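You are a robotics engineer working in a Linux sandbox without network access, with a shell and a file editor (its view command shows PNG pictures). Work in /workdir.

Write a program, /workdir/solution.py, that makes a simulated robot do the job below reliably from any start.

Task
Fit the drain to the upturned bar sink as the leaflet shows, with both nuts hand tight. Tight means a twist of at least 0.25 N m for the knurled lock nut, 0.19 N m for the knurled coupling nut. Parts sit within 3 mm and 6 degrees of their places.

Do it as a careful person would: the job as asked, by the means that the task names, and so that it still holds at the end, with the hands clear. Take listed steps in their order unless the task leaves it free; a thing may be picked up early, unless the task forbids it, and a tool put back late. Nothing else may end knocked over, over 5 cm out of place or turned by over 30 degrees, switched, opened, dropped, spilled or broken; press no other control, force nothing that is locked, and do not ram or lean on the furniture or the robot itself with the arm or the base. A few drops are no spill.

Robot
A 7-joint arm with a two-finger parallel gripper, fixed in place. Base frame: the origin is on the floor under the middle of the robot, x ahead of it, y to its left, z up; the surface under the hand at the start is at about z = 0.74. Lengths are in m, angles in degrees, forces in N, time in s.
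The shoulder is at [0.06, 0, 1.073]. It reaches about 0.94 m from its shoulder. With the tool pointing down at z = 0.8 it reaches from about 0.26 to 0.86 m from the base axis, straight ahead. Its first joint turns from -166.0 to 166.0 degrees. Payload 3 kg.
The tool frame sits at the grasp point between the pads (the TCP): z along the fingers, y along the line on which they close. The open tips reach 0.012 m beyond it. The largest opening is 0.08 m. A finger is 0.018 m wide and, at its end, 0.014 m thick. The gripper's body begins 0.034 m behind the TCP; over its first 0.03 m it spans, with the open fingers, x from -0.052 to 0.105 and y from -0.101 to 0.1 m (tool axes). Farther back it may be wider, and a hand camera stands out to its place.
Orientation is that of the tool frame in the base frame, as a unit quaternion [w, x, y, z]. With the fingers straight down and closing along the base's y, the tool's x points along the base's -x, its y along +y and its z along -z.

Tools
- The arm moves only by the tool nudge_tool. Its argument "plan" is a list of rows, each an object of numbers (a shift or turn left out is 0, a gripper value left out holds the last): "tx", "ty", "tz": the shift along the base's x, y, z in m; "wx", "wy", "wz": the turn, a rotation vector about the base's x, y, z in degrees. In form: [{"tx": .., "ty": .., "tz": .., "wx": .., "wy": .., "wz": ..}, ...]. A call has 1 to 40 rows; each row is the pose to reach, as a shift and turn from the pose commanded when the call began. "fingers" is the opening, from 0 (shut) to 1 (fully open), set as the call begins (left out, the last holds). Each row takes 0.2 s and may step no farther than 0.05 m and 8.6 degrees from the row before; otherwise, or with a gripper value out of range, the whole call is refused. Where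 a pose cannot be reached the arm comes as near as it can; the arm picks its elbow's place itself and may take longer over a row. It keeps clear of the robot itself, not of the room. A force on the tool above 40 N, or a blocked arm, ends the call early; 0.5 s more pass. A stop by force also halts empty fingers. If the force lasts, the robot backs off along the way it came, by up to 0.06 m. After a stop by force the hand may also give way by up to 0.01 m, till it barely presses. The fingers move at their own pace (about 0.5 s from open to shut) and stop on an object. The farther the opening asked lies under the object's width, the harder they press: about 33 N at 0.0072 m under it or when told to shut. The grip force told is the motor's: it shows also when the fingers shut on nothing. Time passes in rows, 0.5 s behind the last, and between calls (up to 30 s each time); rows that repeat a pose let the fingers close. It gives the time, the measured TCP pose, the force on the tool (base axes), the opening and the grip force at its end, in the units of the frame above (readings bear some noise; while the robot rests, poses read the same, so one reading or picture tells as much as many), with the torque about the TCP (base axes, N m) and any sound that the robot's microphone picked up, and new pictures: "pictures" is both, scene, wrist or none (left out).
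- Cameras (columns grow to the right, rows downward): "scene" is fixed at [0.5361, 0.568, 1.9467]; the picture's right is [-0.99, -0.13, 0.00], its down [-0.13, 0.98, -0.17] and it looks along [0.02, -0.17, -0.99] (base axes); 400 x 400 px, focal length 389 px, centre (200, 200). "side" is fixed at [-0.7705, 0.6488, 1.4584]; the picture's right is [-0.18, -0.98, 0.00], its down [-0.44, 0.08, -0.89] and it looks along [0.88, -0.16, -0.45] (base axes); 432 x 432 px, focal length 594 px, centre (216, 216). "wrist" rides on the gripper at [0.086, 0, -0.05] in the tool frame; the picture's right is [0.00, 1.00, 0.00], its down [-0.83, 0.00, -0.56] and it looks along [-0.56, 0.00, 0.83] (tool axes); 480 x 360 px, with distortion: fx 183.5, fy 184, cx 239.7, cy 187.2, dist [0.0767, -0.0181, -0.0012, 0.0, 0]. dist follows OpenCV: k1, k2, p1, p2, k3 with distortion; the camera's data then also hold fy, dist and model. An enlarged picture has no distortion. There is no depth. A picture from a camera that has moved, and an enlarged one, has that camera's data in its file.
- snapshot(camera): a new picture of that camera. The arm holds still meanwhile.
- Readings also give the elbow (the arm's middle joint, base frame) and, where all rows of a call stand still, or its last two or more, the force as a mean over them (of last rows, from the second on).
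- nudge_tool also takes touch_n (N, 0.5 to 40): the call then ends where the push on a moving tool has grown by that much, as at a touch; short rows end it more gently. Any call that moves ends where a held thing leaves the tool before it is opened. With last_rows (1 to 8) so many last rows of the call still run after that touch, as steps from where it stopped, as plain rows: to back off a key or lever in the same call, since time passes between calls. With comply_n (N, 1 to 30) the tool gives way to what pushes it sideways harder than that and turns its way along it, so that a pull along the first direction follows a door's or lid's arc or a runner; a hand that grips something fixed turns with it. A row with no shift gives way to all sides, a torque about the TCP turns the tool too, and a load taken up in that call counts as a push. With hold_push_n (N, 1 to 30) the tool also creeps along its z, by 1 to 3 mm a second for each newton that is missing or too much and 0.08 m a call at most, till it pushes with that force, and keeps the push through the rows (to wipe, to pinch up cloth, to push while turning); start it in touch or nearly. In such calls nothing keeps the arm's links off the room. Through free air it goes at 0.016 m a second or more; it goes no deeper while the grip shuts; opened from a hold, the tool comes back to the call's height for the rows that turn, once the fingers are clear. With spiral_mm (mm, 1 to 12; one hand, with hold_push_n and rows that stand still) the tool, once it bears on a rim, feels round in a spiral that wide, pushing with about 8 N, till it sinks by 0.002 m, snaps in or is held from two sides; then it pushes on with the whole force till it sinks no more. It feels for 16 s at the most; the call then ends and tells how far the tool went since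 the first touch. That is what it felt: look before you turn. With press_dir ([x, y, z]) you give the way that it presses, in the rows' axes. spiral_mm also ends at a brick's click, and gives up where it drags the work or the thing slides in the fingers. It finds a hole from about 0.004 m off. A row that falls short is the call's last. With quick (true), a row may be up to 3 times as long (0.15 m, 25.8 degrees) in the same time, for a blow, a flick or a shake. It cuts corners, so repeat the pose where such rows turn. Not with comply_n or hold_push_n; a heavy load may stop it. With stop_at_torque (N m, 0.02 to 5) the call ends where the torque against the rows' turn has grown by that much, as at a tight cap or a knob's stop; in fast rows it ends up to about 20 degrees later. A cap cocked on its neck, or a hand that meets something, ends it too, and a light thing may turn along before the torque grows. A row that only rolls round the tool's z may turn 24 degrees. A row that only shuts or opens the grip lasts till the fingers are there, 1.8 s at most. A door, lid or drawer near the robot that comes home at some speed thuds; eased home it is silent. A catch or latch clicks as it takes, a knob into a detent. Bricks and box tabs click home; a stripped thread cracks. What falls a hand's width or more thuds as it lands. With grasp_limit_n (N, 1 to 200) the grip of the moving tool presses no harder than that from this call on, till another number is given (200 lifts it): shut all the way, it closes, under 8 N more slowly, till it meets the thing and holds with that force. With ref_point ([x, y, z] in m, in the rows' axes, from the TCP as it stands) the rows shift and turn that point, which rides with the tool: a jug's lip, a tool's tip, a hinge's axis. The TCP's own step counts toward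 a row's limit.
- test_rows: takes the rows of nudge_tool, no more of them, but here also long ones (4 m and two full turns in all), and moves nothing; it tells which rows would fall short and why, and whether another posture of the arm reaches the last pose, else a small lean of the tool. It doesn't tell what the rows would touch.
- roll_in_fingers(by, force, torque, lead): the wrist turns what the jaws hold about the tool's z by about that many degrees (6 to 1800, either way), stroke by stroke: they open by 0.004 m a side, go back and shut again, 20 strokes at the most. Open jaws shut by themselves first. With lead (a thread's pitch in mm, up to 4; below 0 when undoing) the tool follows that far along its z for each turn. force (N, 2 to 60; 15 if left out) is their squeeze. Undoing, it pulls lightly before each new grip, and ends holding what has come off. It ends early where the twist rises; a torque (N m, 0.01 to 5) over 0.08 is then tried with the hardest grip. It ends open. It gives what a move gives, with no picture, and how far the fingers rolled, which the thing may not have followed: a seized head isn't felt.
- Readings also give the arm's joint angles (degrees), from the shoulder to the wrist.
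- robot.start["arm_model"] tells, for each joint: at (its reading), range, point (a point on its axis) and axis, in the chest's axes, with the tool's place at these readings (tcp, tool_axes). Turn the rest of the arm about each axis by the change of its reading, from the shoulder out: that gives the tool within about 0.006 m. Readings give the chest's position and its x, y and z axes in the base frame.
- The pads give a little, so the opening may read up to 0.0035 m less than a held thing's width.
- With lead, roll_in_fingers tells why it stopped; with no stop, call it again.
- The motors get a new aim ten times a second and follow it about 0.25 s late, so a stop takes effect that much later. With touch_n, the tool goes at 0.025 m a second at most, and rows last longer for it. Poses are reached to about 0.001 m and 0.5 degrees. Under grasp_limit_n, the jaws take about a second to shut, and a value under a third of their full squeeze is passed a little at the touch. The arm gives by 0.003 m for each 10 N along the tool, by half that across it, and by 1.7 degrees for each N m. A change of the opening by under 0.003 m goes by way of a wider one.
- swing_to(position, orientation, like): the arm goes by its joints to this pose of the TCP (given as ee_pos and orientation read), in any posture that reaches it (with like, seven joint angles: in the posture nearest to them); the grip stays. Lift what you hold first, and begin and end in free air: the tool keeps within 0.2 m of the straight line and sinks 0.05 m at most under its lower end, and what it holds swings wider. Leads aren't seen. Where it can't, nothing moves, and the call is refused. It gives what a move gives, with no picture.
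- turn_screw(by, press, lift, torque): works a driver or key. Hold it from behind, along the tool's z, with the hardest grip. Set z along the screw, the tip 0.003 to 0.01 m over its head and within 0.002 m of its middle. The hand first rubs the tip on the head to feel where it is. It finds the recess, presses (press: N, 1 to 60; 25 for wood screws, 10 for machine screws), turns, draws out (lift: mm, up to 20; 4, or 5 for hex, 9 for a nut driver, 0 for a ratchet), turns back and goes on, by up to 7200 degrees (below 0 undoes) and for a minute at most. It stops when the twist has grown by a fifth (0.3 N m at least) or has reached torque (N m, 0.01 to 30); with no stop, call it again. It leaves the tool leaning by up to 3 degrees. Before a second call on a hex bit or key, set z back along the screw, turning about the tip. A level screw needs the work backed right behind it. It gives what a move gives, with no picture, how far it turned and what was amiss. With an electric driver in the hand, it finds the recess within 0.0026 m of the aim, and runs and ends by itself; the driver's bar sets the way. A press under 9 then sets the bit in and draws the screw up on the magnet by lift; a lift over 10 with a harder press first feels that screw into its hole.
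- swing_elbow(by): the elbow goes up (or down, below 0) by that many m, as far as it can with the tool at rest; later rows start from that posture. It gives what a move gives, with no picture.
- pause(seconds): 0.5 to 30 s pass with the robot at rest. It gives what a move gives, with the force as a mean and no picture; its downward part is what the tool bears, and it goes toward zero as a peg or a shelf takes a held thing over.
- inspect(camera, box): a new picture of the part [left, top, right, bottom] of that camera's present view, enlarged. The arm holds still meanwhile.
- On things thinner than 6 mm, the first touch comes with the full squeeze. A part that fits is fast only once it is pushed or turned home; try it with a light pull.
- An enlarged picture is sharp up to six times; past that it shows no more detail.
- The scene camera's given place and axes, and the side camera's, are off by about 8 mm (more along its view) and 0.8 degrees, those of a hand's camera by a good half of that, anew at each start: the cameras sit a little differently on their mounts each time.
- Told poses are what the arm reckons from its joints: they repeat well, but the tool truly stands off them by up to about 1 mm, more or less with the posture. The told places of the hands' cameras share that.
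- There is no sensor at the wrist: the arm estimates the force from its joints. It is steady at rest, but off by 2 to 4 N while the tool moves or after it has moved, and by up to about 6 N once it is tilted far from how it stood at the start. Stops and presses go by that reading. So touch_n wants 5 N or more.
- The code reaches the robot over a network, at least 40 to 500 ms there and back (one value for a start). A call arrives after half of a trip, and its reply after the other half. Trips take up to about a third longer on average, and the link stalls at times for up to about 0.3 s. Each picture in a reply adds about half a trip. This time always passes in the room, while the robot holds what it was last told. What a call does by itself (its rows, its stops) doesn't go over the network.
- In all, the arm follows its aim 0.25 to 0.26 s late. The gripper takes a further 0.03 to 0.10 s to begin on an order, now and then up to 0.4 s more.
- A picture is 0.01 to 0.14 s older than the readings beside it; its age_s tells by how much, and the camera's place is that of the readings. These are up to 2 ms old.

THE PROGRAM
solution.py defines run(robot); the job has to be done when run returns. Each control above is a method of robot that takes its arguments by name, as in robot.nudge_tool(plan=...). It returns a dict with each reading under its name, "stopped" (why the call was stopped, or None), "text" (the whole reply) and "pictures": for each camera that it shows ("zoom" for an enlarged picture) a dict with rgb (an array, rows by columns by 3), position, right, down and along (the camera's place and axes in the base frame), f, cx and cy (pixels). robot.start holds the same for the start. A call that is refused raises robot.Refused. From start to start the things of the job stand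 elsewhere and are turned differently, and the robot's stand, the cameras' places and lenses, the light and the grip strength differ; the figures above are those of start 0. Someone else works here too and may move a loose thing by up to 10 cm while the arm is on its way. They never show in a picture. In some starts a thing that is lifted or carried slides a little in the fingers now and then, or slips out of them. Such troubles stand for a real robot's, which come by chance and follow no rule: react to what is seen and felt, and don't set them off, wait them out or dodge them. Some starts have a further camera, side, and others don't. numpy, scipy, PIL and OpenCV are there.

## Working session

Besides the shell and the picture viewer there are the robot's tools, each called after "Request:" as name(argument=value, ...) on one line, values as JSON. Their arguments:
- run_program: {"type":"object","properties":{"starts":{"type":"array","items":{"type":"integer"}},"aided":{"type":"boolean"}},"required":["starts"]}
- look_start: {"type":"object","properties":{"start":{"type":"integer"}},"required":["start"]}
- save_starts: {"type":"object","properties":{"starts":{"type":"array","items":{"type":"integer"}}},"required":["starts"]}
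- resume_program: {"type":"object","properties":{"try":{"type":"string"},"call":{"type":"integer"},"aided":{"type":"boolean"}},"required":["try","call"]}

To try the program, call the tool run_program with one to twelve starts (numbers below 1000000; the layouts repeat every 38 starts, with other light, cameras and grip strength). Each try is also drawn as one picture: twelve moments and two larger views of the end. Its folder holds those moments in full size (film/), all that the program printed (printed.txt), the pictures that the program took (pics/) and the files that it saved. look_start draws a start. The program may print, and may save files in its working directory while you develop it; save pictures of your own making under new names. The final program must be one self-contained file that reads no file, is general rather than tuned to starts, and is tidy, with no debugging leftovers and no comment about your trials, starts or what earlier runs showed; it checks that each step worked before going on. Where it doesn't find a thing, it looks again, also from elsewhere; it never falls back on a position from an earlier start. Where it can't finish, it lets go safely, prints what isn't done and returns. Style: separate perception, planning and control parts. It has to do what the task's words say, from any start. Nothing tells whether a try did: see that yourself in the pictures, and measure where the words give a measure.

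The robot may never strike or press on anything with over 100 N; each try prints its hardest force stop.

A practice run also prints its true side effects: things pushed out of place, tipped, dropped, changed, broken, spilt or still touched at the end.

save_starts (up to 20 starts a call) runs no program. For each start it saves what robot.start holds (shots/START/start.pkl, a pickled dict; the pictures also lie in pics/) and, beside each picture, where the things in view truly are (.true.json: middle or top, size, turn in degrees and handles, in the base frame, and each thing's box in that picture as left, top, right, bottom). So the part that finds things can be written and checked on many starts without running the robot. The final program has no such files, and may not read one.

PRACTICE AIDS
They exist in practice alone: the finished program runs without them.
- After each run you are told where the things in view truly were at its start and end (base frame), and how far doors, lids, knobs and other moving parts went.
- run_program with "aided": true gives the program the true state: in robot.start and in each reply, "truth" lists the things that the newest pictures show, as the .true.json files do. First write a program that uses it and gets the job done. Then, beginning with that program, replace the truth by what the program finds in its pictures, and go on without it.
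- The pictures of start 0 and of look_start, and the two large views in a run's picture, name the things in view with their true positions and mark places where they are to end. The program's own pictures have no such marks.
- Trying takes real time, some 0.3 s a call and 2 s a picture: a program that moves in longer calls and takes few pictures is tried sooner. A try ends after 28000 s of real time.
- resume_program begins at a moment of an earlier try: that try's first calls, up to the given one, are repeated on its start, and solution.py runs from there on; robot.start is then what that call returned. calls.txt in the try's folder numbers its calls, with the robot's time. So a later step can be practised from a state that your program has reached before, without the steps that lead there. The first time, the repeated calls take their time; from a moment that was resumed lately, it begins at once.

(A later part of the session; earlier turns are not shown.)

```bash
cd /workdir && cat src/b_percept.py
```

```text
# ======================================================================================
# Perception
# ======================================================================================

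LEAST_SCORE, FAIR_SCORE, SURE_SCORE = 0.25, 0.38, 0.55


class View:
    """One picture with its camera, and the edges in it.

    mount: how the camera truly stands off its told place, in its own axes.
    screens: (shape, pose) pairs of things that may stand in the way.
    """

    def __init__(self, picture, mount=None, screens=()):
        self.rgb = np.ascontiguousarray(picture["rgb"])
        u, _, vt = np.linalg.svd(np.array([picture["right"], picture["down"], picture["along"]], float).T)
        self.told = Pose(np.array(picture["position"], float), u @ vt)
        self.camera = self.told if mount is None else self.told @ mount
        self.focal = np.array([picture["f"], picture.get("fy", picture["f"])], float)
        self.centre = np.array([picture["cx"], picture["cy"]], float) - 0.5
        self.dist = np.array(picture.get("dist", np.zeros(5)), float)
        self.size = np.array(self.rgb.shape[1::-1])
        self.screens = list(screens)
        self.tone = cv2.GaussianBlur(np.sqrt(self.rgb.astype(np.float32) + 12) * 20, (0, 0), 0.8)
        self._edges, self._fields = None, {}

    def seen_from(self, camera, screens):
        """The same lens at another place, to tell what it would show."""
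        view = copy.copy(self)
        view.camera, view.screens = camera, list(screens)
        return view

    def project(self, points, camera=None):
        q = (camera or self.camera).to_local(points)
        xy = q[..., :2] / np.maximum(q[..., 2:], 1e-3)
        if self.dist.any():
            k1, k2, p1, p2, _ = self.dist
            x, y = xy[..., 0], xy[..., 1]
            r2 = np.minimum(x * x + y * y, 3.5)
            gain = 1 + k1 * r2 + k2 * r2 * r2
            xy = np.stack([x * gain + 2 * p1 * x * y + p2 * (r2 + 2 * x * x),
                           y * gain + 2 * p2 * x * y + p1 * (r2 + 2 * y * y)], axis=-1)
        return xy * self.focal + self.centre

    def scale(self, point):
        """Pixels to the metre at that point."""
        return self.focal[0] / max(self.camera.to_local(point)[2], 0.02)

    def shows(self, points, margin=3):
        """Which points are in the picture with nothing known before them."""
        xy = self.project(points)
        seen = ((xy > margin) & (xy < self.size - 1 - margin)).all(axis=-1)
        for shape, pose in self.screens:
            seen &= ~shape.hides(pose.to_local(points), pose.to_local(self.camera.p))
        return seen

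    def holds(self, part, pose):
        """Whether most of the part is in view."""
        return self.shows(pose.to_world(part.frame())).mean() > 0.7

    def edges(self):
        if self._edges is None:
            self._edges = find_edges(self.tone)
        return self._edges

    def field(self, blur):
        if blur not in self._fields:
            self._fields[blur] = spread_edges(self.edges()[0], blur)
        return self._fields[blur]


def sample(image, xy):
    """The image's values at the pixels xy, an array of any shape."""
    points = np.asarray(xy, np.float32).reshape(-1, 2)
    padded = np.resize(points, (max(1, -(-len(points) // 1024)), 1024, 2))
    values = cv2.remap(image, padded, None, cv2.INTER_LINEAR, borderMode=cv2.BORDER_CONSTANT)
    return values.reshape((-1,) + image.shape[2:])[:len(points)].reshape(np.shape(xy)[:-1] + image.shape[2:])


def find_edges(tone):
    """Thin colour edges as (cos, sin) of twice their normal's angle, and the level of the grain."""
    gx = cv2.Sobel(tone, cv2.CV_32F, 1, 0, scale=1 / 8)
    gy = cv2.Sobel(tone, cv2.CV_32F, 0, 1, scale=1 / 8)
    double = np.dstack([(gx * gx - gy * gy).sum(axis=2), 2 * (gx * gy).sum(axis=2)])
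    power = np.linalg.norm(double, axis=2)
    strength = np.sqrt(power)
    grain = max(float(np.percentile(strength[strength > 0], 40)), 0.6) if strength.any() else 1.0
    angle = np.arctan2(double[..., 1], double[..., 0]) / 2
    across = np.dstack([np.cos(angle), np.sin(angle)])
    grid = np.dstack(np.meshgrid(*(np.arange(n, dtype=np.float32) for n in tone.shape[1::-1])))
    ridge = (strength >= sample(strength, grid + across)) & (strength > sample(strength, grid - across))
    weight = ridge * power / (power + (3.5 * grain) ** 2) * np.abs(across).max(axis=2).clip(0.75, 1)
    return (double / (power[..., None] + 1e-9) * weight[..., None]).astype(np.float32), grain


def spread_edges(edges, blur):
    """Edges blurred so that one clear line still reads about 1 along its middle."""
    field = cv2.GaussianBlur(edges, (0, 0), blur) * np.float32(blur * np.sqrt(2 * np.pi))
    return field / np.maximum(1, np.linalg.norm(field, axis=2, keepdims=True))


def visible_outline(view, shape, pose, step):
    """The edge points that the view should show (shape's frame), their pixels and their normals."""
    eye = pose.to_local(view.camera.p)
    points, tangents = shape.outline(eye, step)
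    keep = view.shows(pose.to_world(points))
    keep[keep] = ~shape.hides(points[keep], eye)
    points, tangents = points[keep], tangents[keep]
    xy = view.project(pose.to_world(points))
    along = view.project(pose.to_world(points + 0.2 * MM * tangents)) - xy
    keep = np.linalg.norm(along, axis=1) > 0.25 * 0.2 * MM * view.scale(pose.p)
    return points[keep], xy[keep], unit(along[keep]) @ np.array([[0, 1], [-1, 0]])


def agreement(views, shape, pose, shifts, tolerance, step=2.5 * MM):
    """How well the pictures' edges bear the shape out (0 to 1) at each shift from the pose."""
    total, count = np.zeros(len(shifts)), 0
    for view in views:
        points, _, normals = visible_outline(view, shape, pose, step)
        if len(points) == 0:
            continue
        wanted = np.c_[normals[:, 0] ** 2 - normals[:, 1] ** 2, 2 * normals[:, 0] * normals[:, 1]]
        field = view.field(max(0.8, round(tolerance * view.scale(pose.p) * 2) / 2))
        xy = view.project(pose.to_world(points)[None] + shifts[:, None])
        total += (sample(field, xy) * wanted).sum(axis=(1, 2))
        count += len(points)
    return total / max(count, 25)


def search(views, shape, poses, reach):
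    """The best of the poses, each shifted by up to reach along the base's axes; the first is favoured."""
    step = max(0.8 * MM, max(reach) / 8, 0.8 / max(v.scale(poses[0].p) for v in views))
    best = (-1.0, poses[0])
    for pose in poses:
        shifts = lattice(reach, step)
        scores = agreement(views, shape, pose, shifts, 0.5 * step, 4 * MM) * (1.08 if pose is poses[0] else 1)
        if scores.max() > best[0]:
            best = (float(scores.max()), pose.shifted(shifts[scores.argmax()]))
    pose = best[1]
    shifts = lattice(np.minimum(reach, 1.4 * step), step / 3)
    scores = agreement(views, shape, pose, shifts, 0.2 * step)
    return pose.shifted(shifts[scores.argmax()])


def match_edges(view, shape, pose, window, step=1.5 * MM):
    """Pairs the shape's outline with edges within window pixels: points, pixels found, normals."""
    points, xy, normals = visible_outline(view, shape, pose, step)
    offsets = np.arange(-window - 1.5, window + 1.6, 0.5)
    line = xy[:, None] + offsets[:, None] * normals[:, None]
    side = normals[:, None, ::-1] * [1, -1]
    profile = (sample(view.tone, line + side) + sample(view.tone, line) + sample(view.tone, line - side)) / 3
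    slope = np.linalg.norm(profile[:, 2:] - profile[:, :-2], axis=2)
    before, here, after = slope[:, :-2], slope[:, 1:-1], slope[:, 2:]
    offsets = offsets[2:-2]
    peak = (here > before) & (here >= after) & (here > 2.5 * view.edges()[1])
    merit = peak * np.sqrt(here) * np.exp(-(offsets / window) ** 2)
    rows, best = np.arange(len(points)), merit.argmax(axis=1)
    a, b, c = before[rows, best], here[rows, best], after[rows, best]
    keep = merit[rows, best] > 0
    found = xy + (offsets[best] + 0.25 * (a - c) / np.minimum(a - 2 * b + c, -1e-6))[:, None] * normals
    return points[keep], found[keep], normals[keep]


def edge_gaps(view, pose, match, camera=None):
    points, found, normals = match
    return ((view.project(pose.to_world(points), camera) - found) * normals).sum(axis=1)


def refine(views, shape, pose, give, windows=(3, 2, 1.5)):
    """Fits the pose to the edges. give: the play of its shift (mm) and turn (degrees) in its own axes."""
    give = np.array(give, float)

    def moved(x):
        return pose @ Pose(x[:3] * give[:3] * MM, turn(x[3:] * give[3:]))

    x = np.zeros(6)
    for window in windows:
        matches = [match_edges(view, shape, moved(x), window) for view in views]
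        x = least_squares(lambda y: np.concatenate([edge_gaps(v, moved(y), m) for v, m in zip(views, matches)] + [y]),
                          x, loss="soft_l1", f_scale=0.5, max_nfev=15).x
    return moved(x)


def fit_score(views, shape, pose):
    return float(agreement(views, shape, pose, np.zeros((1, 3)), 0.3 * MM, 1.5 * MM)[0])


def likeness(view, shape, pose):
    """How well the colour at that place suits the part (0 to 1)."""
    points, wanted = shape.swatch(pose.to_local(view.camera.p))
    points = pose.to_world(points)
    points = points[view.shows(points)]
    if len(points) < 5:
        return 0.0
    red, green, blue = np.log(sample(view.rgb, view.project(points)) + 8.0).mean(axis=0)
    tint = np.array([red - green, green - blue, green - np.log(np.median(view.rgb[::4, ::4]) + 8)])
    unlike = np.linalg.norm((tint - wanted) / [0.09, 0.12, 0.25])
    return float(np.exp(-0.5 * max(0.0, unlike - 1.3) ** 2))


@dataclass
class Sighting:
    shape: object
    pose: Pose
    fit: float
    colour: float = 1.0

    @property
    def score(self):
        return self.fit * (0.3 + 0.7 * self.colour)


def leaning(pose, angles, directions=8):
    """The pose, and the same tipped by each of the angles in several directions."""
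    return [pose] + [pose @ Pose(np.zeros(3), turn(angle * heading(360 * k / directions)))
                     for angle in angles for k in range(directions)]


def examine(view, part, poses, reach):
    """Fits a part to the picture, beginning from the best of the poses. From afar, its height and tilt stay."""
    pose = search([view], part, poses, reach)
    give = (4, 4, 4, 8, 8, 0) if view.scale(pose.p) * MM > 2.2 else (4, 4, 0.3, 0.5, 0.5, 0)
    pose = refine([view], part, pose, give, (4, 2.5, 1.5))
    return Sighting(part, pose, fit_score([view], part, pose), likeness(view, part, pose))


def examine_both_ways(view, part, poses, reach):
    """The same for a part that may lie the other way round."""
    seen = examine(view, part, poses, reach)
    if part in WIDE_RINGS:
        return seen
    other = examine(view, part, [seen.pose @ Pose(np.zeros(3), turn([180, 0, 0]))], [3 * MM] * 3)
    return max(seen, other, key=lambda sighting: sighting.fit)


def stances(part, fallen):
    """The turns in which a part may rest: as it is laid out, or also as it may land after a fall."""
    tips = [(0, 0)]
    if fallen and part not in THIN_RINGS:
        side = {TAILPIECE: 91.2, WASHER: 66}.get(part, 90)
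        tips += [(side, yaw) for yaw in range(0, 360 if part is WASHER else 180, 10 if part is TAILPIECE else 20)]
        tips += [(180, 0)] * (part not in WIDE_RINGS)
    return [turn(tip * heading(yaw)) for tip, yaw in tips]


def spot_part(view, part, floor, tile, ground, fallen):
    """Where a part may be near the floor, a list of points with tile between them, on the ground's height."""
    peaks = []
    for point in floor:
        for stance in stances(part, fallen):
            pose = Pose(point + part.depth(stance[:, 2]) * UP, stance)
            step = max(2 * MM, 1.6 / view.scale(pose.p))
            shifts = lattice((0.6 * tile, 0.6 * tile, 0), step)
            scores = agreement([view], part, pose, shifts, 0.6 * step, 5 * MM)
            peaks.append((scores.max(), pose.shifted(shifts[scores.argmax()])))
    peaks = [(score * (0.3 + 0.7 * likeness(view, part, pose)), pose) for score, pose in peaks
             if score > 0.12 and view.holds(part, pose)]
    tried = []
    for score, pose in sorted(peaks, key=lambda peak: -peak[0]):
        if score > 0.1 and len(tried) < 3 + 4 * fallen and not any(alike(pose, other) for other in tried):
            tried.append(pose)
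    return [examine(view, part, rests(view, part, pose, ground), (8 * MM, 8 * MM, 0)) for pose in tried]


def rests(view, part, pose, ground):
    """How a part that shows at the pose may truly rest: on the ground there, tipped over an edge, or on rails."""
    sight = (view.camera.p - pose.p) / (view.camera.p - pose.p)[2]
    pose = pose.shifted((ground(pose.p) + part.depth(pose.axis) - pose.p[2]) * sight)
    poses = [pose] + [pose.shifted(RAILS_HEIGHT * sight)] * (part in THIN_RINGS)
    heights = ground(pose.to_world(part.frame(5 * MM)))
    if has_toppled(part, pose):
        poses += [pose.turned(turn(yaw * UP), pose.p) for yaw in (-8, -4, 4, 8)]
    elif np.ptp(heights) > 5 * MM and part is not TAILPIECE:
        poses += leaning(pose.shifted((heights.max() - ground(pose.p)) * sight), [15])
    return poses


def alike(a, b):
    return np.linalg.norm(a.p - b.p) < 15 * MM and angle_between(a.axis, b.axis) < 30


def clash(a, b):
    """Whether two sightings cannot both be true."""
    return a.shape is b.shape or apart(a.pose.p, b.pose.p) < 0.6 * (a.shape.radius + b.shape.radius)


def spot_sink(view, places, tile):
    """Finds the sink by the pads on its bottom, near one of the places (of the spud's mouth)."""
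    step = 7 * MM
    shifts = lattice((tile / 2, tile / 2, 0), step)
    peaks = []
    for place in places:
        for yaw in np.arange(0, 180, 7.5):
            pose = Pose(place, turn(yaw * UP))
            scores = agreement([view], SINK, pose, shifts, 0.5 * step, 7 * MM)
            peaks.append((scores.max(), pose.shifted(shifts[scores.argmax()])))
    sightings = []
    for _, pose in sorted(peaks, key=lambda peak: -peak[0])[:4]:
        for half in (0, 180):
            sightings.append(examine_sink(view, [pose.turned(turn((half + a) * UP), pose.p) for a in (-3, 0, 3)], 8 * MM))
    return max(sightings, key=lambda s: s.score)


def examine_sink(view, poses, reach):
    pose = search([view], SINK, poses, (reach, reach, 0))
    pose = refine([view], SINK, pose, (3, 3, 1.5, 0, 0, 2))
    return Sighting(SINK, pose, fit_score([view], SINK, pose))


def calibrate(views, sink):
    """Fits the hand camera's mount and the sink's pose to pictures taken from several sides.

    Returns the mount, the sink's pose and the median misfit in pixels.
    """
    seen = []
    for view in views:
        pose = search([view], SINK, [sink.turned(turn(a * UP), sink.p) for a in (-2, 0, 2)], [14 * MM] * 3)
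        seen.append(refine([view], SINK, pose, (5, 5, 5, 1.5, 1.5, 2), (5, 3, 2)))

    def unpack(x):
        return Pose(x[:3] * MM, turn(x[3:6])), Pose(sink.p + x[6:9] * MM, turn(x[9] * UP) @ sink.R)

    def gaps(x):
        mount, pose = unpack(x)
        return np.concatenate([edge_gaps(v, pose, m, v.told @ mount) for v, m in zip(views, matches)]
                              + [x[:3] / 10, x[3:6]])

    x = np.zeros(10)
    for window in (2, 3, 2):
        matches = [match_edges(view, SINK, pose, window) for view, pose in zip(views, seen)]
        x = least_squares(gaps, x, loss="soft_l1", f_scale=0.5).x
        mount, pose = unpack(x)
        seen = [pose] * len(views)
        for view in views:
            view.camera = view.told @ mount
    return mount, pose, float(np.median(np.abs(gaps(x))))
```

```bash
cd /workdir && cat src/c_plan.py
```

```text
# ======================================================================================
# Planning
# ======================================================================================

def hand_axes(yaw, lean=0.0):
    """The tool's axes with the hand camera facing yaw and the fingers leaning forward that way."""
    return turn(yaw * UP) @ turn([0, -lean, 0]) @ np.diag([-1.0, 1.0, -1.0])


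class Kinematics:
    """The arm's joints, from the model that the robot gives of itself."""
    MARGIN = 4.0

    def __init__(self, start):
        model, chest = start["arm_model"], np.array(start["chest position"])
        self.at = np.array(model["at"], float)
        self.low, self.high = np.array(model["range"], float).T + [[self.MARGIN], [-self.MARGIN]]
        self.points = np.array(model["point"]) + chest
        self.axes = unit(model["axis"])
        self.tool = Pose(np.array(model["tcp"]) + chest, Rotation.from_matrix(np.array(model["tool_axes"]).T).as_matrix())
        self.shoulder = self.points[1]

    def forward(self, joints):
        """The tool's pose, and a point on each joint's axis with that axis."""
        rotations = turn(self.axes * (joints - self.at)[:, None])
        link, points, axes = upright(np.zeros(3)), [], []
        for point, axis, rotation in zip(self.points, self.axes, rotations):
            points.append(link.to_world(point))
            axes.append(link.R @ axis)
            link = link @ Pose(point - rotation @ point, rotation)
        return link @ self.tool, np.array(points), np.array(axes)

    def solve(self, pose, like):
        """Joint angles near like that reach the pose with the elbow up, or None."""
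        joints = np.array(like, float)
        low = np.maximum(self.low, [-360, -360, -360, 31, -360, -360, -360])
        for count in range(60):
            tool, points, axes = self.forward(joints)
            error = np.r_[pose.p - tool.p, 0.3 * np.radians(rotvec_of(pose.R @ tool.R.T))]
            if np.linalg.norm(error) < 0.3 * MM and count > 4:
                return joints
            jacobian = np.vstack([np.cross(axes, tool.p - points).T, 0.3 * axes.T])
            jacobian[:, (joints <= low) | (joints >= self.high)] *= 0.2
            inverse = jacobian.T @ np.linalg.inv(jacobian @ jacobian.T + 2e-4 * np.eye(6))
            ease = np.zeros(7)
            ease[2] = -0.5 * np.radians(joints[2]) * (count < 12)
            step = np.degrees(inverse @ error + ease - inverse @ (jacobian @ ease))
            joints = np.clip(joints + step * min(1, 20 / (np.abs(step).max() + 1e-9)), low, self.high)
        return None

    def posture(self, pose):
        """The plain posture for a pose: elbow up, forearm toward the wrist. None if out of reach."""
        wrist = pose.p - 0.21 * pose.axis
        first = azimuth(wrist - self.shoulder)
        yaw = azimuth(np.cross(pose.R[:, 1], UP))
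        last = wrap(first - yaw + 45) - 45
        return self.solve(pose, [first, 25, 0, 100, 0, 55, np.clip(last, self.low[6], self.high[6])])


class Scene:
    """What stands where. The bench's frame is the sink's first, with y away from the robot."""
    BOARD = np.array([[-440, -180], [440, 160]]) * MM
    TABLE = np.array([[-800, -225], [455, 500]]) * MM
    TILE = 0.06

    def __init__(self, sink):
        self.sink = sink
        self.bench = sink if sink.R[:, 1] @ sink.p > 0 else sink.turned(turn(180 * UP), sink.p)
        self.board_z = sink.p[2] - SINK.HEIGHT
        self.over_parts = self.board_z + TAILPIECE.height + 0.015
        self.loose = {}
        self.fitted = {}
        self.rails = []

    def on_axis(self, part, foot):
        """The pose of a part on the spud's axis with its foot that high over the mouth."""
        return upright(self.sink.p + (foot + part.height / 2) * UP)

    def foot(self, part, pose):
        """How high over the spud's mouth the middle of the part's foot is."""
        return pose.p[2] - part.height / 2 - self.sink.p[2]

    def note_fitted(self, part, pose):
        self.fitted[part] = self.sink.inverse() @ pose

    def note(self, sighting):
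        """Takes a sighting of a loose part in place of those that it contradicts."""
        part, place = sighting.shape, sighting.pose.p
        self.loose = {shape: old for shape, old in self.loose.items() if not clash(old, sighting)}
        self.loose[part] = sighting
        if part in THIN_RINGS and abs(place[2] - part.height / 2 - self.board_z - RAILS_HEIGHT) < 3.5 * MM:
            self.rails = [pose for pose in self.rails if apart(pose.p, place) > 0.03]
            self.rails.append(Pose(flat(place) + self.board_z * UP, self.bench.R))

    def things(self, but=()):
        everything = [(part, seen.pose) for part, seen in self.loose.items()] + [(RAILS, pose) for pose in self.rails]
        everything += [(part, self.sink @ pose) for part, pose in self.fitted.items()]
        return [(shape, pose) for shape, pose in everything if shape not in but]

    def within(self, points, bounds, margin=0.0):
        q = self.bench.to_local(points)[..., :2]
        return ((q > bounds[0] + margin) & (q < bounds[1] - margin)).all(axis=-1)

    def screens(self, *but):
        """What may hide other things from a camera."""
        return [(SINK, self.sink)] + [(s, p) for s, p in self.things(but) if s is TAILPIECE or s in self.fitted]

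    def ground(self, points):
        """The height of the surface under the points."""
        out = np.abs(self.sink.to_local(points)[..., :2]).max(axis=-1)
        z = np.where(self.within(points, self.BOARD), self.board_z, self.board_z - SINK.BOARD_THICKNESS)
        z = np.where(out < 141 * MM, self.board_z + 2 * MM, z)
        return np.where(out < 100 * MM, self.sink.p[2] - SINK.SPUD_HEIGHT, z)

    def floor(self, middle, half, with_top):
        """Points spread over where a part may rest within half of the middle."""
        points = self.sink.to_world(lattice((0.7, 0.4, 0), self.TILE))
        out = np.abs(self.sink.to_local(points)[:, :2]).max(axis=1)
        points = points[((out > 0.15) | with_top) & self.within(points, self.TABLE, -self.TILE / 2)]
        points = points[np.abs((points - middle) @ self.bench.R)[:, :2].max(axis=1) < half + self.TILE / 2]
        return np.c_[points[:, :2], self.ground(points)]

    def room(self, points, but=()):
        """The least distance of the points from all that stands up from the ground."""
        q, b = self.sink.to_local(points), self.bench.to_local(points)
        over_top, off_axis = q[:, 2] + SINK.SPUD_HEIGHT, np.hypot(q[:, 0], q[:, 1])
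        corner = np.abs(q[:, :2]) - (0.079 - 0.11 * np.minimum(over_top, 0))[:, None]
        height = points[:, 2] - self.board_z
        bowl = np.where(over_top < -2 * MM, outside(*corner.T) - 0.025, np.inf)
        spud = np.minimum(outside(off_axis - 0.019, q[:, 2]), outside(off_axis - 0.023, q[:, 2] + 0.024))
        leaflet = outside(0.9 * (0.19 + 0.45 * height - b[:, 1]), -0.03 - b[:, 0], height - 0.3)
        tray = outside(b[:, 0] + 0.5, height - 0.07)
        others = [shape.distance(pose.to_local(points)) for shape, pose in self.things(but)]
        return float(np.min([bowl, spud, leaflet, tray] + others))

    def headroom(self, points):
        return float((points[:, 2] - self.ground(points)).min())


BODY_POINTS = np.vstack([block.surface(7 * MM) for block in BODY_BLOCKS[:-1]] + [BODY_BLOCKS[-1].surface(15 * MM)])


@functools.lru_cache(maxsize=64)
def finger_points(gap):
    return np.vstack([block.surface(4 * MM) for block in finger_blocks(gap)])


def hand_points(gap):
    return np.vstack([BODY_POINTS, finger_points(gap)])


def tip_depth(lean):
    """How far under the grasp point the fingertips reach when the hand leans."""
    return TIP * np.cos(np.radians(lean)) + 9.5 * MM * abs(np.sin(np.radians(lean)))


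@dataclass
class Grasp:
    pose: Pose
    width: float
    opening: float
    hover: Pose


class Planner:
    """Chooses the hand's poses and the ways between them."""
    WRIST_REACH = 0.712
    SPINS = np.arange(-105, 196, 15)
    LEANS = (0, 8, -8, 15, -15, 22, -22, -30, -38, -46, -54, -62)

    def __init__(self, kinematics, scene):
        self.kinematics, self.scene = kinematics, scene
        self.shoulder = kinematics.shoulder

    def bearing(self, point):
        return azimuth(point - self.shoulder)

    def polar(self, pose):
        """A hand's pose as its radius, bearing, height, spin from that bearing, and tip."""
        level = pose.R @ hand_axes(0).T
        yaw = np.degrees(2 * np.arctan2(*Rotation.from_matrix(level).as_quat()[2:]))
        bearing = self.bearing(pose.p)
        return np.r_[apart(pose.p, self.shoulder), bearing, pose.p[2], wrap(yaw - bearing - 45) + 45,
                     rotvec_of(turn(-yaw * UP) @ level)[:2]]

    def from_polar(self, polar):
        radius, bearing, z, spin, *tip = polar
        return Pose(flat(self.shoulder) + radius * heading(bearing) + z * UP,
                    turn((bearing + spin) * UP) @ turn([*tip, 0]) @ hand_axes(0))

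    def spin(self, pose):
        return self.polar(pose)[3]

    def overreach(self, pose):
        """How much farther from the shoulder the wrist would have to be than it easily goes."""
        flange = pose.p - 0.207 * pose.axis - self.shoulder
        wrist = flange - 0.088 * unit(flange - (flange @ pose.axis) * pose.axis)
        return max(0.0, np.linalg.norm(wrist) - self.WRIST_REACH)

    def within_reach(self, pose):
        """The pose, drawn in toward the robot as far as the arm's reach asks."""
        for _ in range(4):
            pose = pose.shifted(-self.overreach(pose) * heading(self.bearing(pose.p)))
        return pose

    def reaches(self, pose):
        """Whether the arm gets there with its links clear of the scene."""
        joints = self.kinematics.posture(pose) if self.overreach(pose) < 0.012 else None
        if joints is None:
            return False
        points = self.kinematics.forward(joints)[1]
        links = np.vstack([np.linspace(points[3], points[5], 8), points[6] - 0.107 * pose.axis])
        return min(self.scene.room(links), self.scene.headroom(links)) > 0.07

    def clearance(self, poses, points, but=()):
        return min(min(self.scene.room(q, but), self.scene.headroom(q)) for q in (p.to_world(points) for p in poses))

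    def between(self, start, goal):
        a, b = self.polar(start), self.polar(goal)
        change = np.abs(b - a)
        length = np.linalg.norm([change[0], np.radians(change[1]) * max(a[0], b[0]), change[2]])
        turned = np.linalg.norm([b[1] + b[3] - a[1] - a[3], *change[4:]])
        count = int(max(length / 0.03, turned / 7)) + 1
        return [self.from_polar(a + (b - a) * k / count) for k in range(1, count)] + [goal]

    def route(self, start, goal, points):
        """Poses from start to goal that keep the points (tool frame) clear: up, round and down."""
        least = min(self.clearance([start, goal], points), 4 * MM) - MM
        near = apart(start.p, goal.p) < 0.03 and np.linalg.norm(rotvec_of(goal.R @ start.R.T)) < 20
        if near and self.clearance(self.between(start, goal), points) > least:
            return self.between(start, goal)
        for z in np.arange(min(start.p[2], goal.p[2]), 1.3, 0.015):
            a, b = (self.within_reach(p.shifted((z - p.p[2]) * UP)) if z > p.p[2] else p for p in (start, goal))
            across = [a] + [self.within_reach(pose) for pose in self.between(a, b)[:-1]] + [b]
            lowest = min(pose.to_world(points)[:, 2].min() for pose in across)
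            if lowest > self.scene.over_parts and self.clearance(across, points) > 0.018:
                up, down = self.between(start, a), self.between(b, goal)
                if self.clearance(up + down, points) > least:
                    return up + across[1:] + down
        raise NoWay("there is no clear way")

    def lookout(self, start, target, height, shown):
        """A pose that high over the target for the hand camera. shown tells what share a pose has in view."""
        options, points = [], hand_points(FULL_GAP)
        for spin in (0, 45, -45, 90, -90, 135, 180):
            yaw = self.bearing(target) + spin
            pose = Pose(target + height * UP + (0.064 - 0.45 * height) * heading(yaw), hand_axes(yaw))
            while self.clearance([self.within_reach(pose)], points) < 0.025:
                pose = pose.shifted(0.01 * UP)
            pose = self.within_reach(pose)
            cost = (5 * (1 - shown(pose)) + np.linalg.norm(pose.p - target) / height
                    + abs(spin) / 400 + abs(spin - self.spin(start)) / 600)
            options.append((cost, pose))
        return self.first_reached(options, lambda pose: [pose], "there is no place to look from")

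    def first_reached(self, options, poses_of, trouble):
        for _, option in sorted(options, key=lambda option: option[0]):
            if all(self.reaches(pose) for pose in poses_of(option)):
                return option
        raise NoWay(trouble)

    def grasps_from_above(self, part, pose):
        """Ways to take a part that stands the right way up, each with its cost."""
        handling = HANDLING[part]
        axis = top_side(part, pose) if tilt(part, pose) > 5 else UP
        offsets = np.array([-1, 1]) * (part.radius - handling.width / 2) if part is GASKET else [0.0]
        for spin in self.SPINS:
            for lean in self.LEANS:
                R = turn_onto(UP, axis) @ hand_axes(self.bearing(pose.p) + spin, lean)
                for offset in offsets:
                    hand = Pose(pose.p + (handling.toe + tip_depth(lean) - part.height / 2) * axis + offset * R[:, 1], R)
                    hover = hand.shifted((part.height - handling.toe + 0.022) * axis)
                    for cost, play in [(0, 6 * MM)] if part is GASKET else [(0, 14 * MM), (0.7, 7 * MM)]:
                        yield cost + abs(lean) / 10, Grasp(hand, handling.width, handling.width + play, hover)

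    def grasps_across(self, part, pose):
        """Ways to take a part that has toppled, each with its cost: the less the hand can then turn it up, the more."""
        width, least, most = (HANDLING[part].width, -79, 40) if part is TAILPIECE else (2 * part.radius, -50, 22)
        hold = pose.to_world(max(0.0, part.height / 2 - 0.022) * UP)
        ground = pose.p[2] - part.depth(pose.axis)
        for spin in np.arange(-112, 204, 7):
            yaw = self.bearing(hold) + spin
            ahead, aside = pose.axis @ heading(yaw), abs(pose.axis @ heading(yaw + 90))
            either_way = part in WIDE_RINGS or tilt(part, pose) > 150
            for lean in self.LEANS if aside < 0.35 else ():
                sweep = max(lean - least, most - lean) if either_way else lean - least if ahead < 0 else most - lean
                hand = Pose(flat(hold) + max(hold[2], ground + tip_depth(lean) + 1.5 * MM) * UP, hand_axes(yaw, lean))
                cost = max(0, min(90, tilt(part, pose)) - sweep) / 4 + abs(lean) / 30 + 10 * aside
                yield cost, Grasp(hand, width, width + 0.016, hand.shifted((part.radius + 0.03) * UP))

    def grasp(self, start, part, pose, shunned=()):
        """The best way to take the part. shunned: hand poses that were blocked."""
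        options = []
        for cost, grasp in (self.grasps_across if has_toppled(part, pose) else self.grasps_from_above)(part, pose):
            hand, spin = grasp.pose, self.spin(grasp.pose)
            body_room = self.clearance([hand], BODY_POINTS) if self.overreach(hand) < 0.012 else 0
            if body_room < 4 * MM:
                continue
            room = self.scene.room(hand.to_world(finger_points(grasp.opening)), (part, RAILS) if part is GASKET else (part,))
            cost += (abs(spin - 30) / 150 + abs(spin - self.spin(start)) / 300 + self.overreach(hand) / 0.003
                     + 3 * max(0, 1 - room / 0.007) + 4 * max(0, 1 - body_room / 0.022)
                     + 4 * sum(abs(hand.R[:, 1] @ other.R[:, 1]) > 0.9 for other in shunned))
            if room > 0.5 * MM:
                options.append((cost, grasp))
        return self.first_reached(options, lambda grasp: [grasp.pose, grasp.hover], "there is no way to take it")

    def setting_up(self, start, part, held, gap):
        """The hand's pose that sets a toppled part on a free spot of the board, as upright as the hand can lean."""
        stands = []
        for lean in range(-79, 41, 2):
            hand = Pose(np.zeros(3), hand_axes(0, lean))
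            rest = part.depth((hand @ held).axis) - (hand @ held).p[2]
            height = max(rest, MM - hand.to_world(finger_points(gap))[:, 2].min(),
                         6 * MM - hand.to_world(BODY_POINTS)[:, 2].min())
            if height < rest + 5 * MM:
                stands.append((tilt(part, hand @ held), lean, height))
        if not stands:
            raise NoWay("it cannot be set up from this hold")
        _, lean, height = min(stands)
        options, points = [], hand_points(gap + 0.012)
        for spot in self.scene.floor(start.p, 0.8, False):
            if self.scene.within(spot, Scene.BOARD, 0.05) and self.scene.room(spot[None] + 0.02 * UP) > 0.06:
                for swing in (0, -30, 30, -60, -90):
                    hand = Pose(spot + height * UP, hand_axes(self.bearing(spot) + (165 if lean < 0 else 15) + swing, lean))
                    room = self.scene.room(hand.to_world(points))
                    if room > 0.02 and apart(spot, self.shoulder) < 0.76:
                        options.append((apart(spot, start.p) / 0.15 + abs(swing) / 60 + max(0, 2 - room / 0.03), hand))
        return self.first_reached(options, lambda hand: [hand], "there is no free spot to set it up")

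    def presenting(self, part, held, axes, target):
        """The hand's pose, with about those axes, that has the held part upright at the target."""
        axes = turn_onto(top_side(part, Pose(target, axes) @ held), UP) @ axes
        return Pose(target - axes @ held.p, axes)

    def lowest_foot(self, part, held, axes, gap):
        """How far down the axis the hand can take the part's foot."""
        handling, fingers = HANDLING[part], finger_points(gap)
        for foot in np.arange(handling.seat - 1.5 * MM, handling.entry + 0.015, MM):
            hand = self.presenting(part, held, axes, self.scene.on_axis(part, foot).p)
            if self.clearance([hand], fingers) > 0.5 * MM and self.clearance([hand], BODY_POINTS) > 3 * MM:
                return foot
        return np.inf

    def placing(self, start, part, held, gap):
        """The hand's axes for setting the held part on the spud."""
        handling, options = HANDLING[part], []
        level = self.presenting(part, held, start.R, self.scene.sink.p)
        for spin in self.SPINS:
            axes = turn((spin - self.spin(level)) * UP) @ level.R
            foot = self.lowest_foot(part, held, axes, gap)
            if np.isfinite(foot):
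                poses = [self.presenting(part, held, axes, self.scene.on_axis(part, z).p)
                         for z in (foot, handling.entry + 0.045)]
                options.append((foot / 0.003 + abs(spin - 20) / 100 + abs(spin - self.spin(start)) / 150, poses))
        return self.first_reached(options, list, "there is no way to set it on")[0].R

    def beside(self, nut, angle, back=3 * MM):
        """The hand lying nearly level to grip a nut from the side, swung round it by the angle."""
        yaw = self.bearing(nut) + angle
        return Pose(nut - back * heading(yaw) + 3 * MM * UP, hand_axes(yaw + 180, -79))

    def pressing(self, part, pose, gap):
        """The hand's way to push the high side of a ring that hangs on the spud outward and down, with one finger."""
        mouth, high = self.scene.sink.p, -unit(flat(top_side(part, pose)))
        bearing = self.bearing(mouth)
        axes = hand_axes(bearing + wrap(2 * (azimuth(high) + 90 - bearing - 20)) / 2 + 20)
        caught = SINK.SHOULDER + part.height
        stations = [(20.3 * MM, 8 * MM), (20.3 * MM, caught), (24.2 * MM, caught - 4.5 * MM),
                    (24.2 * MM, max(HANDLING[part].seat + part.height, -0.042))]
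        return [Pose(mouth + (radius - gap / 2) * high + (tips + TIP) * UP, axes) for radius, tips in stations]
```

```bash
cd /workdir && cat src/d_control.py
```

```text
# ======================================================================================
# Control
# ======================================================================================

class Arm:
    """Moves the hand and keeps the last readings."""
    ROW_TIME = 0.2
    MOST_ROWS = 36

    def __init__(self, robot):
        self.robot = robot
        self.kinematics = Kinematics(robot.start)
        self.read(robot.start)
        self.aim = self.pose

    def read(self, reply):
        w, x, y, z = reply["orientation"]
        self.pose = Pose(np.array(reply["ee_pos"], float), Rotation.from_quat([x, y, z, w]).as_matrix())
        self.joints = np.array(reply["joint angles"], float)
        self.gap, self.twist = reply["finger_gap"], reply["moment"][2]
        self.stopped, self.text = reply["stopped"], reply.get("text", "")

    def call(self, tool, **arguments):
        try:
            self.read(getattr(self.robot, tool)(**arguments))
        except self.robot.Refused as refusal:
            raise Failure(f"the robot refused: {refusal}") from None
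        if "left the tool" in self.text:
            self.aim = self.pose
            raise Slip("it slipped out of the fingers")

    def nudge(self, poses, **options):
        """Runs one row to each pose. Returns whether the last was reached."""
        names = ("tx", "ty", "tz", "wx", "wy", "wz")
        rows = [np.r_[pose.p - self.aim.p, rotvec_of(pose.R @ self.aim.R.T)] for pose in poses]
        self.call("nudge_tool", plan=[dict(zip(names, map(float, row))) for row in rows], **options)
        reached = not self.stopped and "out of reach" not in self.text
        self.aim = poses[-1] if reached else self.pose
        return reached

    def follow(self, waypoints, speed=0.2, spin=40.0, rest=0, **options):
        """Goes through the poses in straight lines. Returns whether nothing stopped it."""
        path, last = [], self.aim
        for goal in waypoints:
            shift, rotvec = goal.p - last.p, rotvec_of(goal.R @ last.R.T)
            count = int(np.ceil(max(np.linalg.norm(shift) / speed, np.linalg.norm(rotvec) / spin, 1e-6) / self.ROW_TIME))
            path += [Pose(last.p + shift * k / count, turn(rotvec * k / count) @ last.R) for k in range(1, count + 1)]
            last = goal
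        while path:
            rows = []
            while path and len(rows) < self.MOST_ROWS and np.linalg.norm(rotvec_of(path[0].R @ self.aim.R.T)) < 150:
                rows.append(path.pop(0))
            if not self.nudge(rows + rows[-1:] * (0 if path else rest), **options):
                return False
        return True

    def shift(self, by, speed=0.05, rest=0, **options):
        return self.follow([self.aim.shifted(by)], speed, rest=rest, **options)

    def resync(self, share=1.0):
        """In free air: takes the measured pose for the commanded one."""
        self.aim = Pose(self.aim.p + share * (self.pose.p - self.aim.p),
                        turn(share * rotvec_of(self.pose.R @ self.aim.R.T)) @ self.aim.R)

    def make_up_miss(self):
        """In free air: goes the rest of the way, where a stop has left the commanded pose in doubt."""
        goal = self.aim
        if np.linalg.norm(goal.p - self.pose.p) > 1.6 * MM or np.linalg.norm(rotvec_of(goal.R @ self.pose.R.T)) > 1.2:
            self.hold_still(2)
            self.resync()
            self.follow([goal], 0.05, rest=2)

    def settle(self, pose, within=0.3 * MM):
        """Goes exactly to a pose close by. The arm ignores tiny steps, so each try comes in from above."""
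        for _ in range(3):
            self.follow([pose.shifted(2 * MM * UP), pose], 0.05, rest=1)
            miss = apart(self.pose.p, pose.p)
            self.resync(0.6)
            if miss < within:
                break

    def raise_elbow(self):
        """In free air: brings back an elbow that has wandered sideways."""
        if abs(self.joints[2]) > 22:
            self.call("swing_elbow", by=0.2)
            self.resync()

    def hold_still(self, rows=3, **options):
        return self.nudge([self.aim] * rows, **options)

    def mean_twist(self, count):
        """The torque about the upright, as the mean of that many readings at rest."""
        readings = []
        for _ in range(count):
            self.hold_still(1)
            readings.append(self.twist)
        return float(np.mean(readings))

    def open(self, gap=FULL_GAP):
        self.hold_still(3, fingers=float(np.clip(gap / FULL_GAP, 0, 1)))

    def grip(self, force):
        self.hold_still(8, fingers=0.0, grasp_limit_n=float(force))


class Eye:
    """The cameras."""

    def __init__(self, robot, arm):
        self.robot, self.arm = robot, arm
        self.lens = View(self.picture("wrist"))
        self.told_on_tool = arm.pose.inverse() @ self.lens.told
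        self.mount = upright(np.zeros(3))

    def picture(self, camera):
        return self.robot.snapshot(camera=camera)["pictures"][camera]

    def hand_screens(self, hand):
        return [(block, hand) for block in finger_blocks(self.arm.gap) + [PALM]]

    def preview(self, hand, screens=()):
        """The hand camera as it would stand with the hand at that pose."""
        return self.lens.seen_from(hand @ self.told_on_tool @ self.mount, self.hand_screens(hand) + list(screens))

    def overviews(self):
        """Whole pictures of the fixed camera and of the hand's."""
        return View(self.picture("scene")), View(self.picture("wrist"), self.mount, self.hand_screens(self.arm.pose))

    def close_up(self, points, screens=()):
        """An enlarged picture of the hand camera round the points."""
        xy = self.preview(self.arm.pose).project(np.array(points)).clip(0, self.lens.size)
        middle, half = (xy.max(axis=0) + xy.min(axis=0)) / 2, (xy.max(axis=0) - xy.min(axis=0)) / 2
        half = self.lens.size / 2 * np.clip((half / (self.lens.size / 2)).max(), 1 / 6, 1)
        middle = np.clip(middle, half, self.lens.size - half)
        box = [int(v) for v in np.r_[middle - half, middle + half]]
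        picture = self.robot.inspect(camera="wrist", box=box)["pictures"]["zoom"]
        return View(picture, self.mount, self.hand_screens(self.arm.pose) + list(screens))
```

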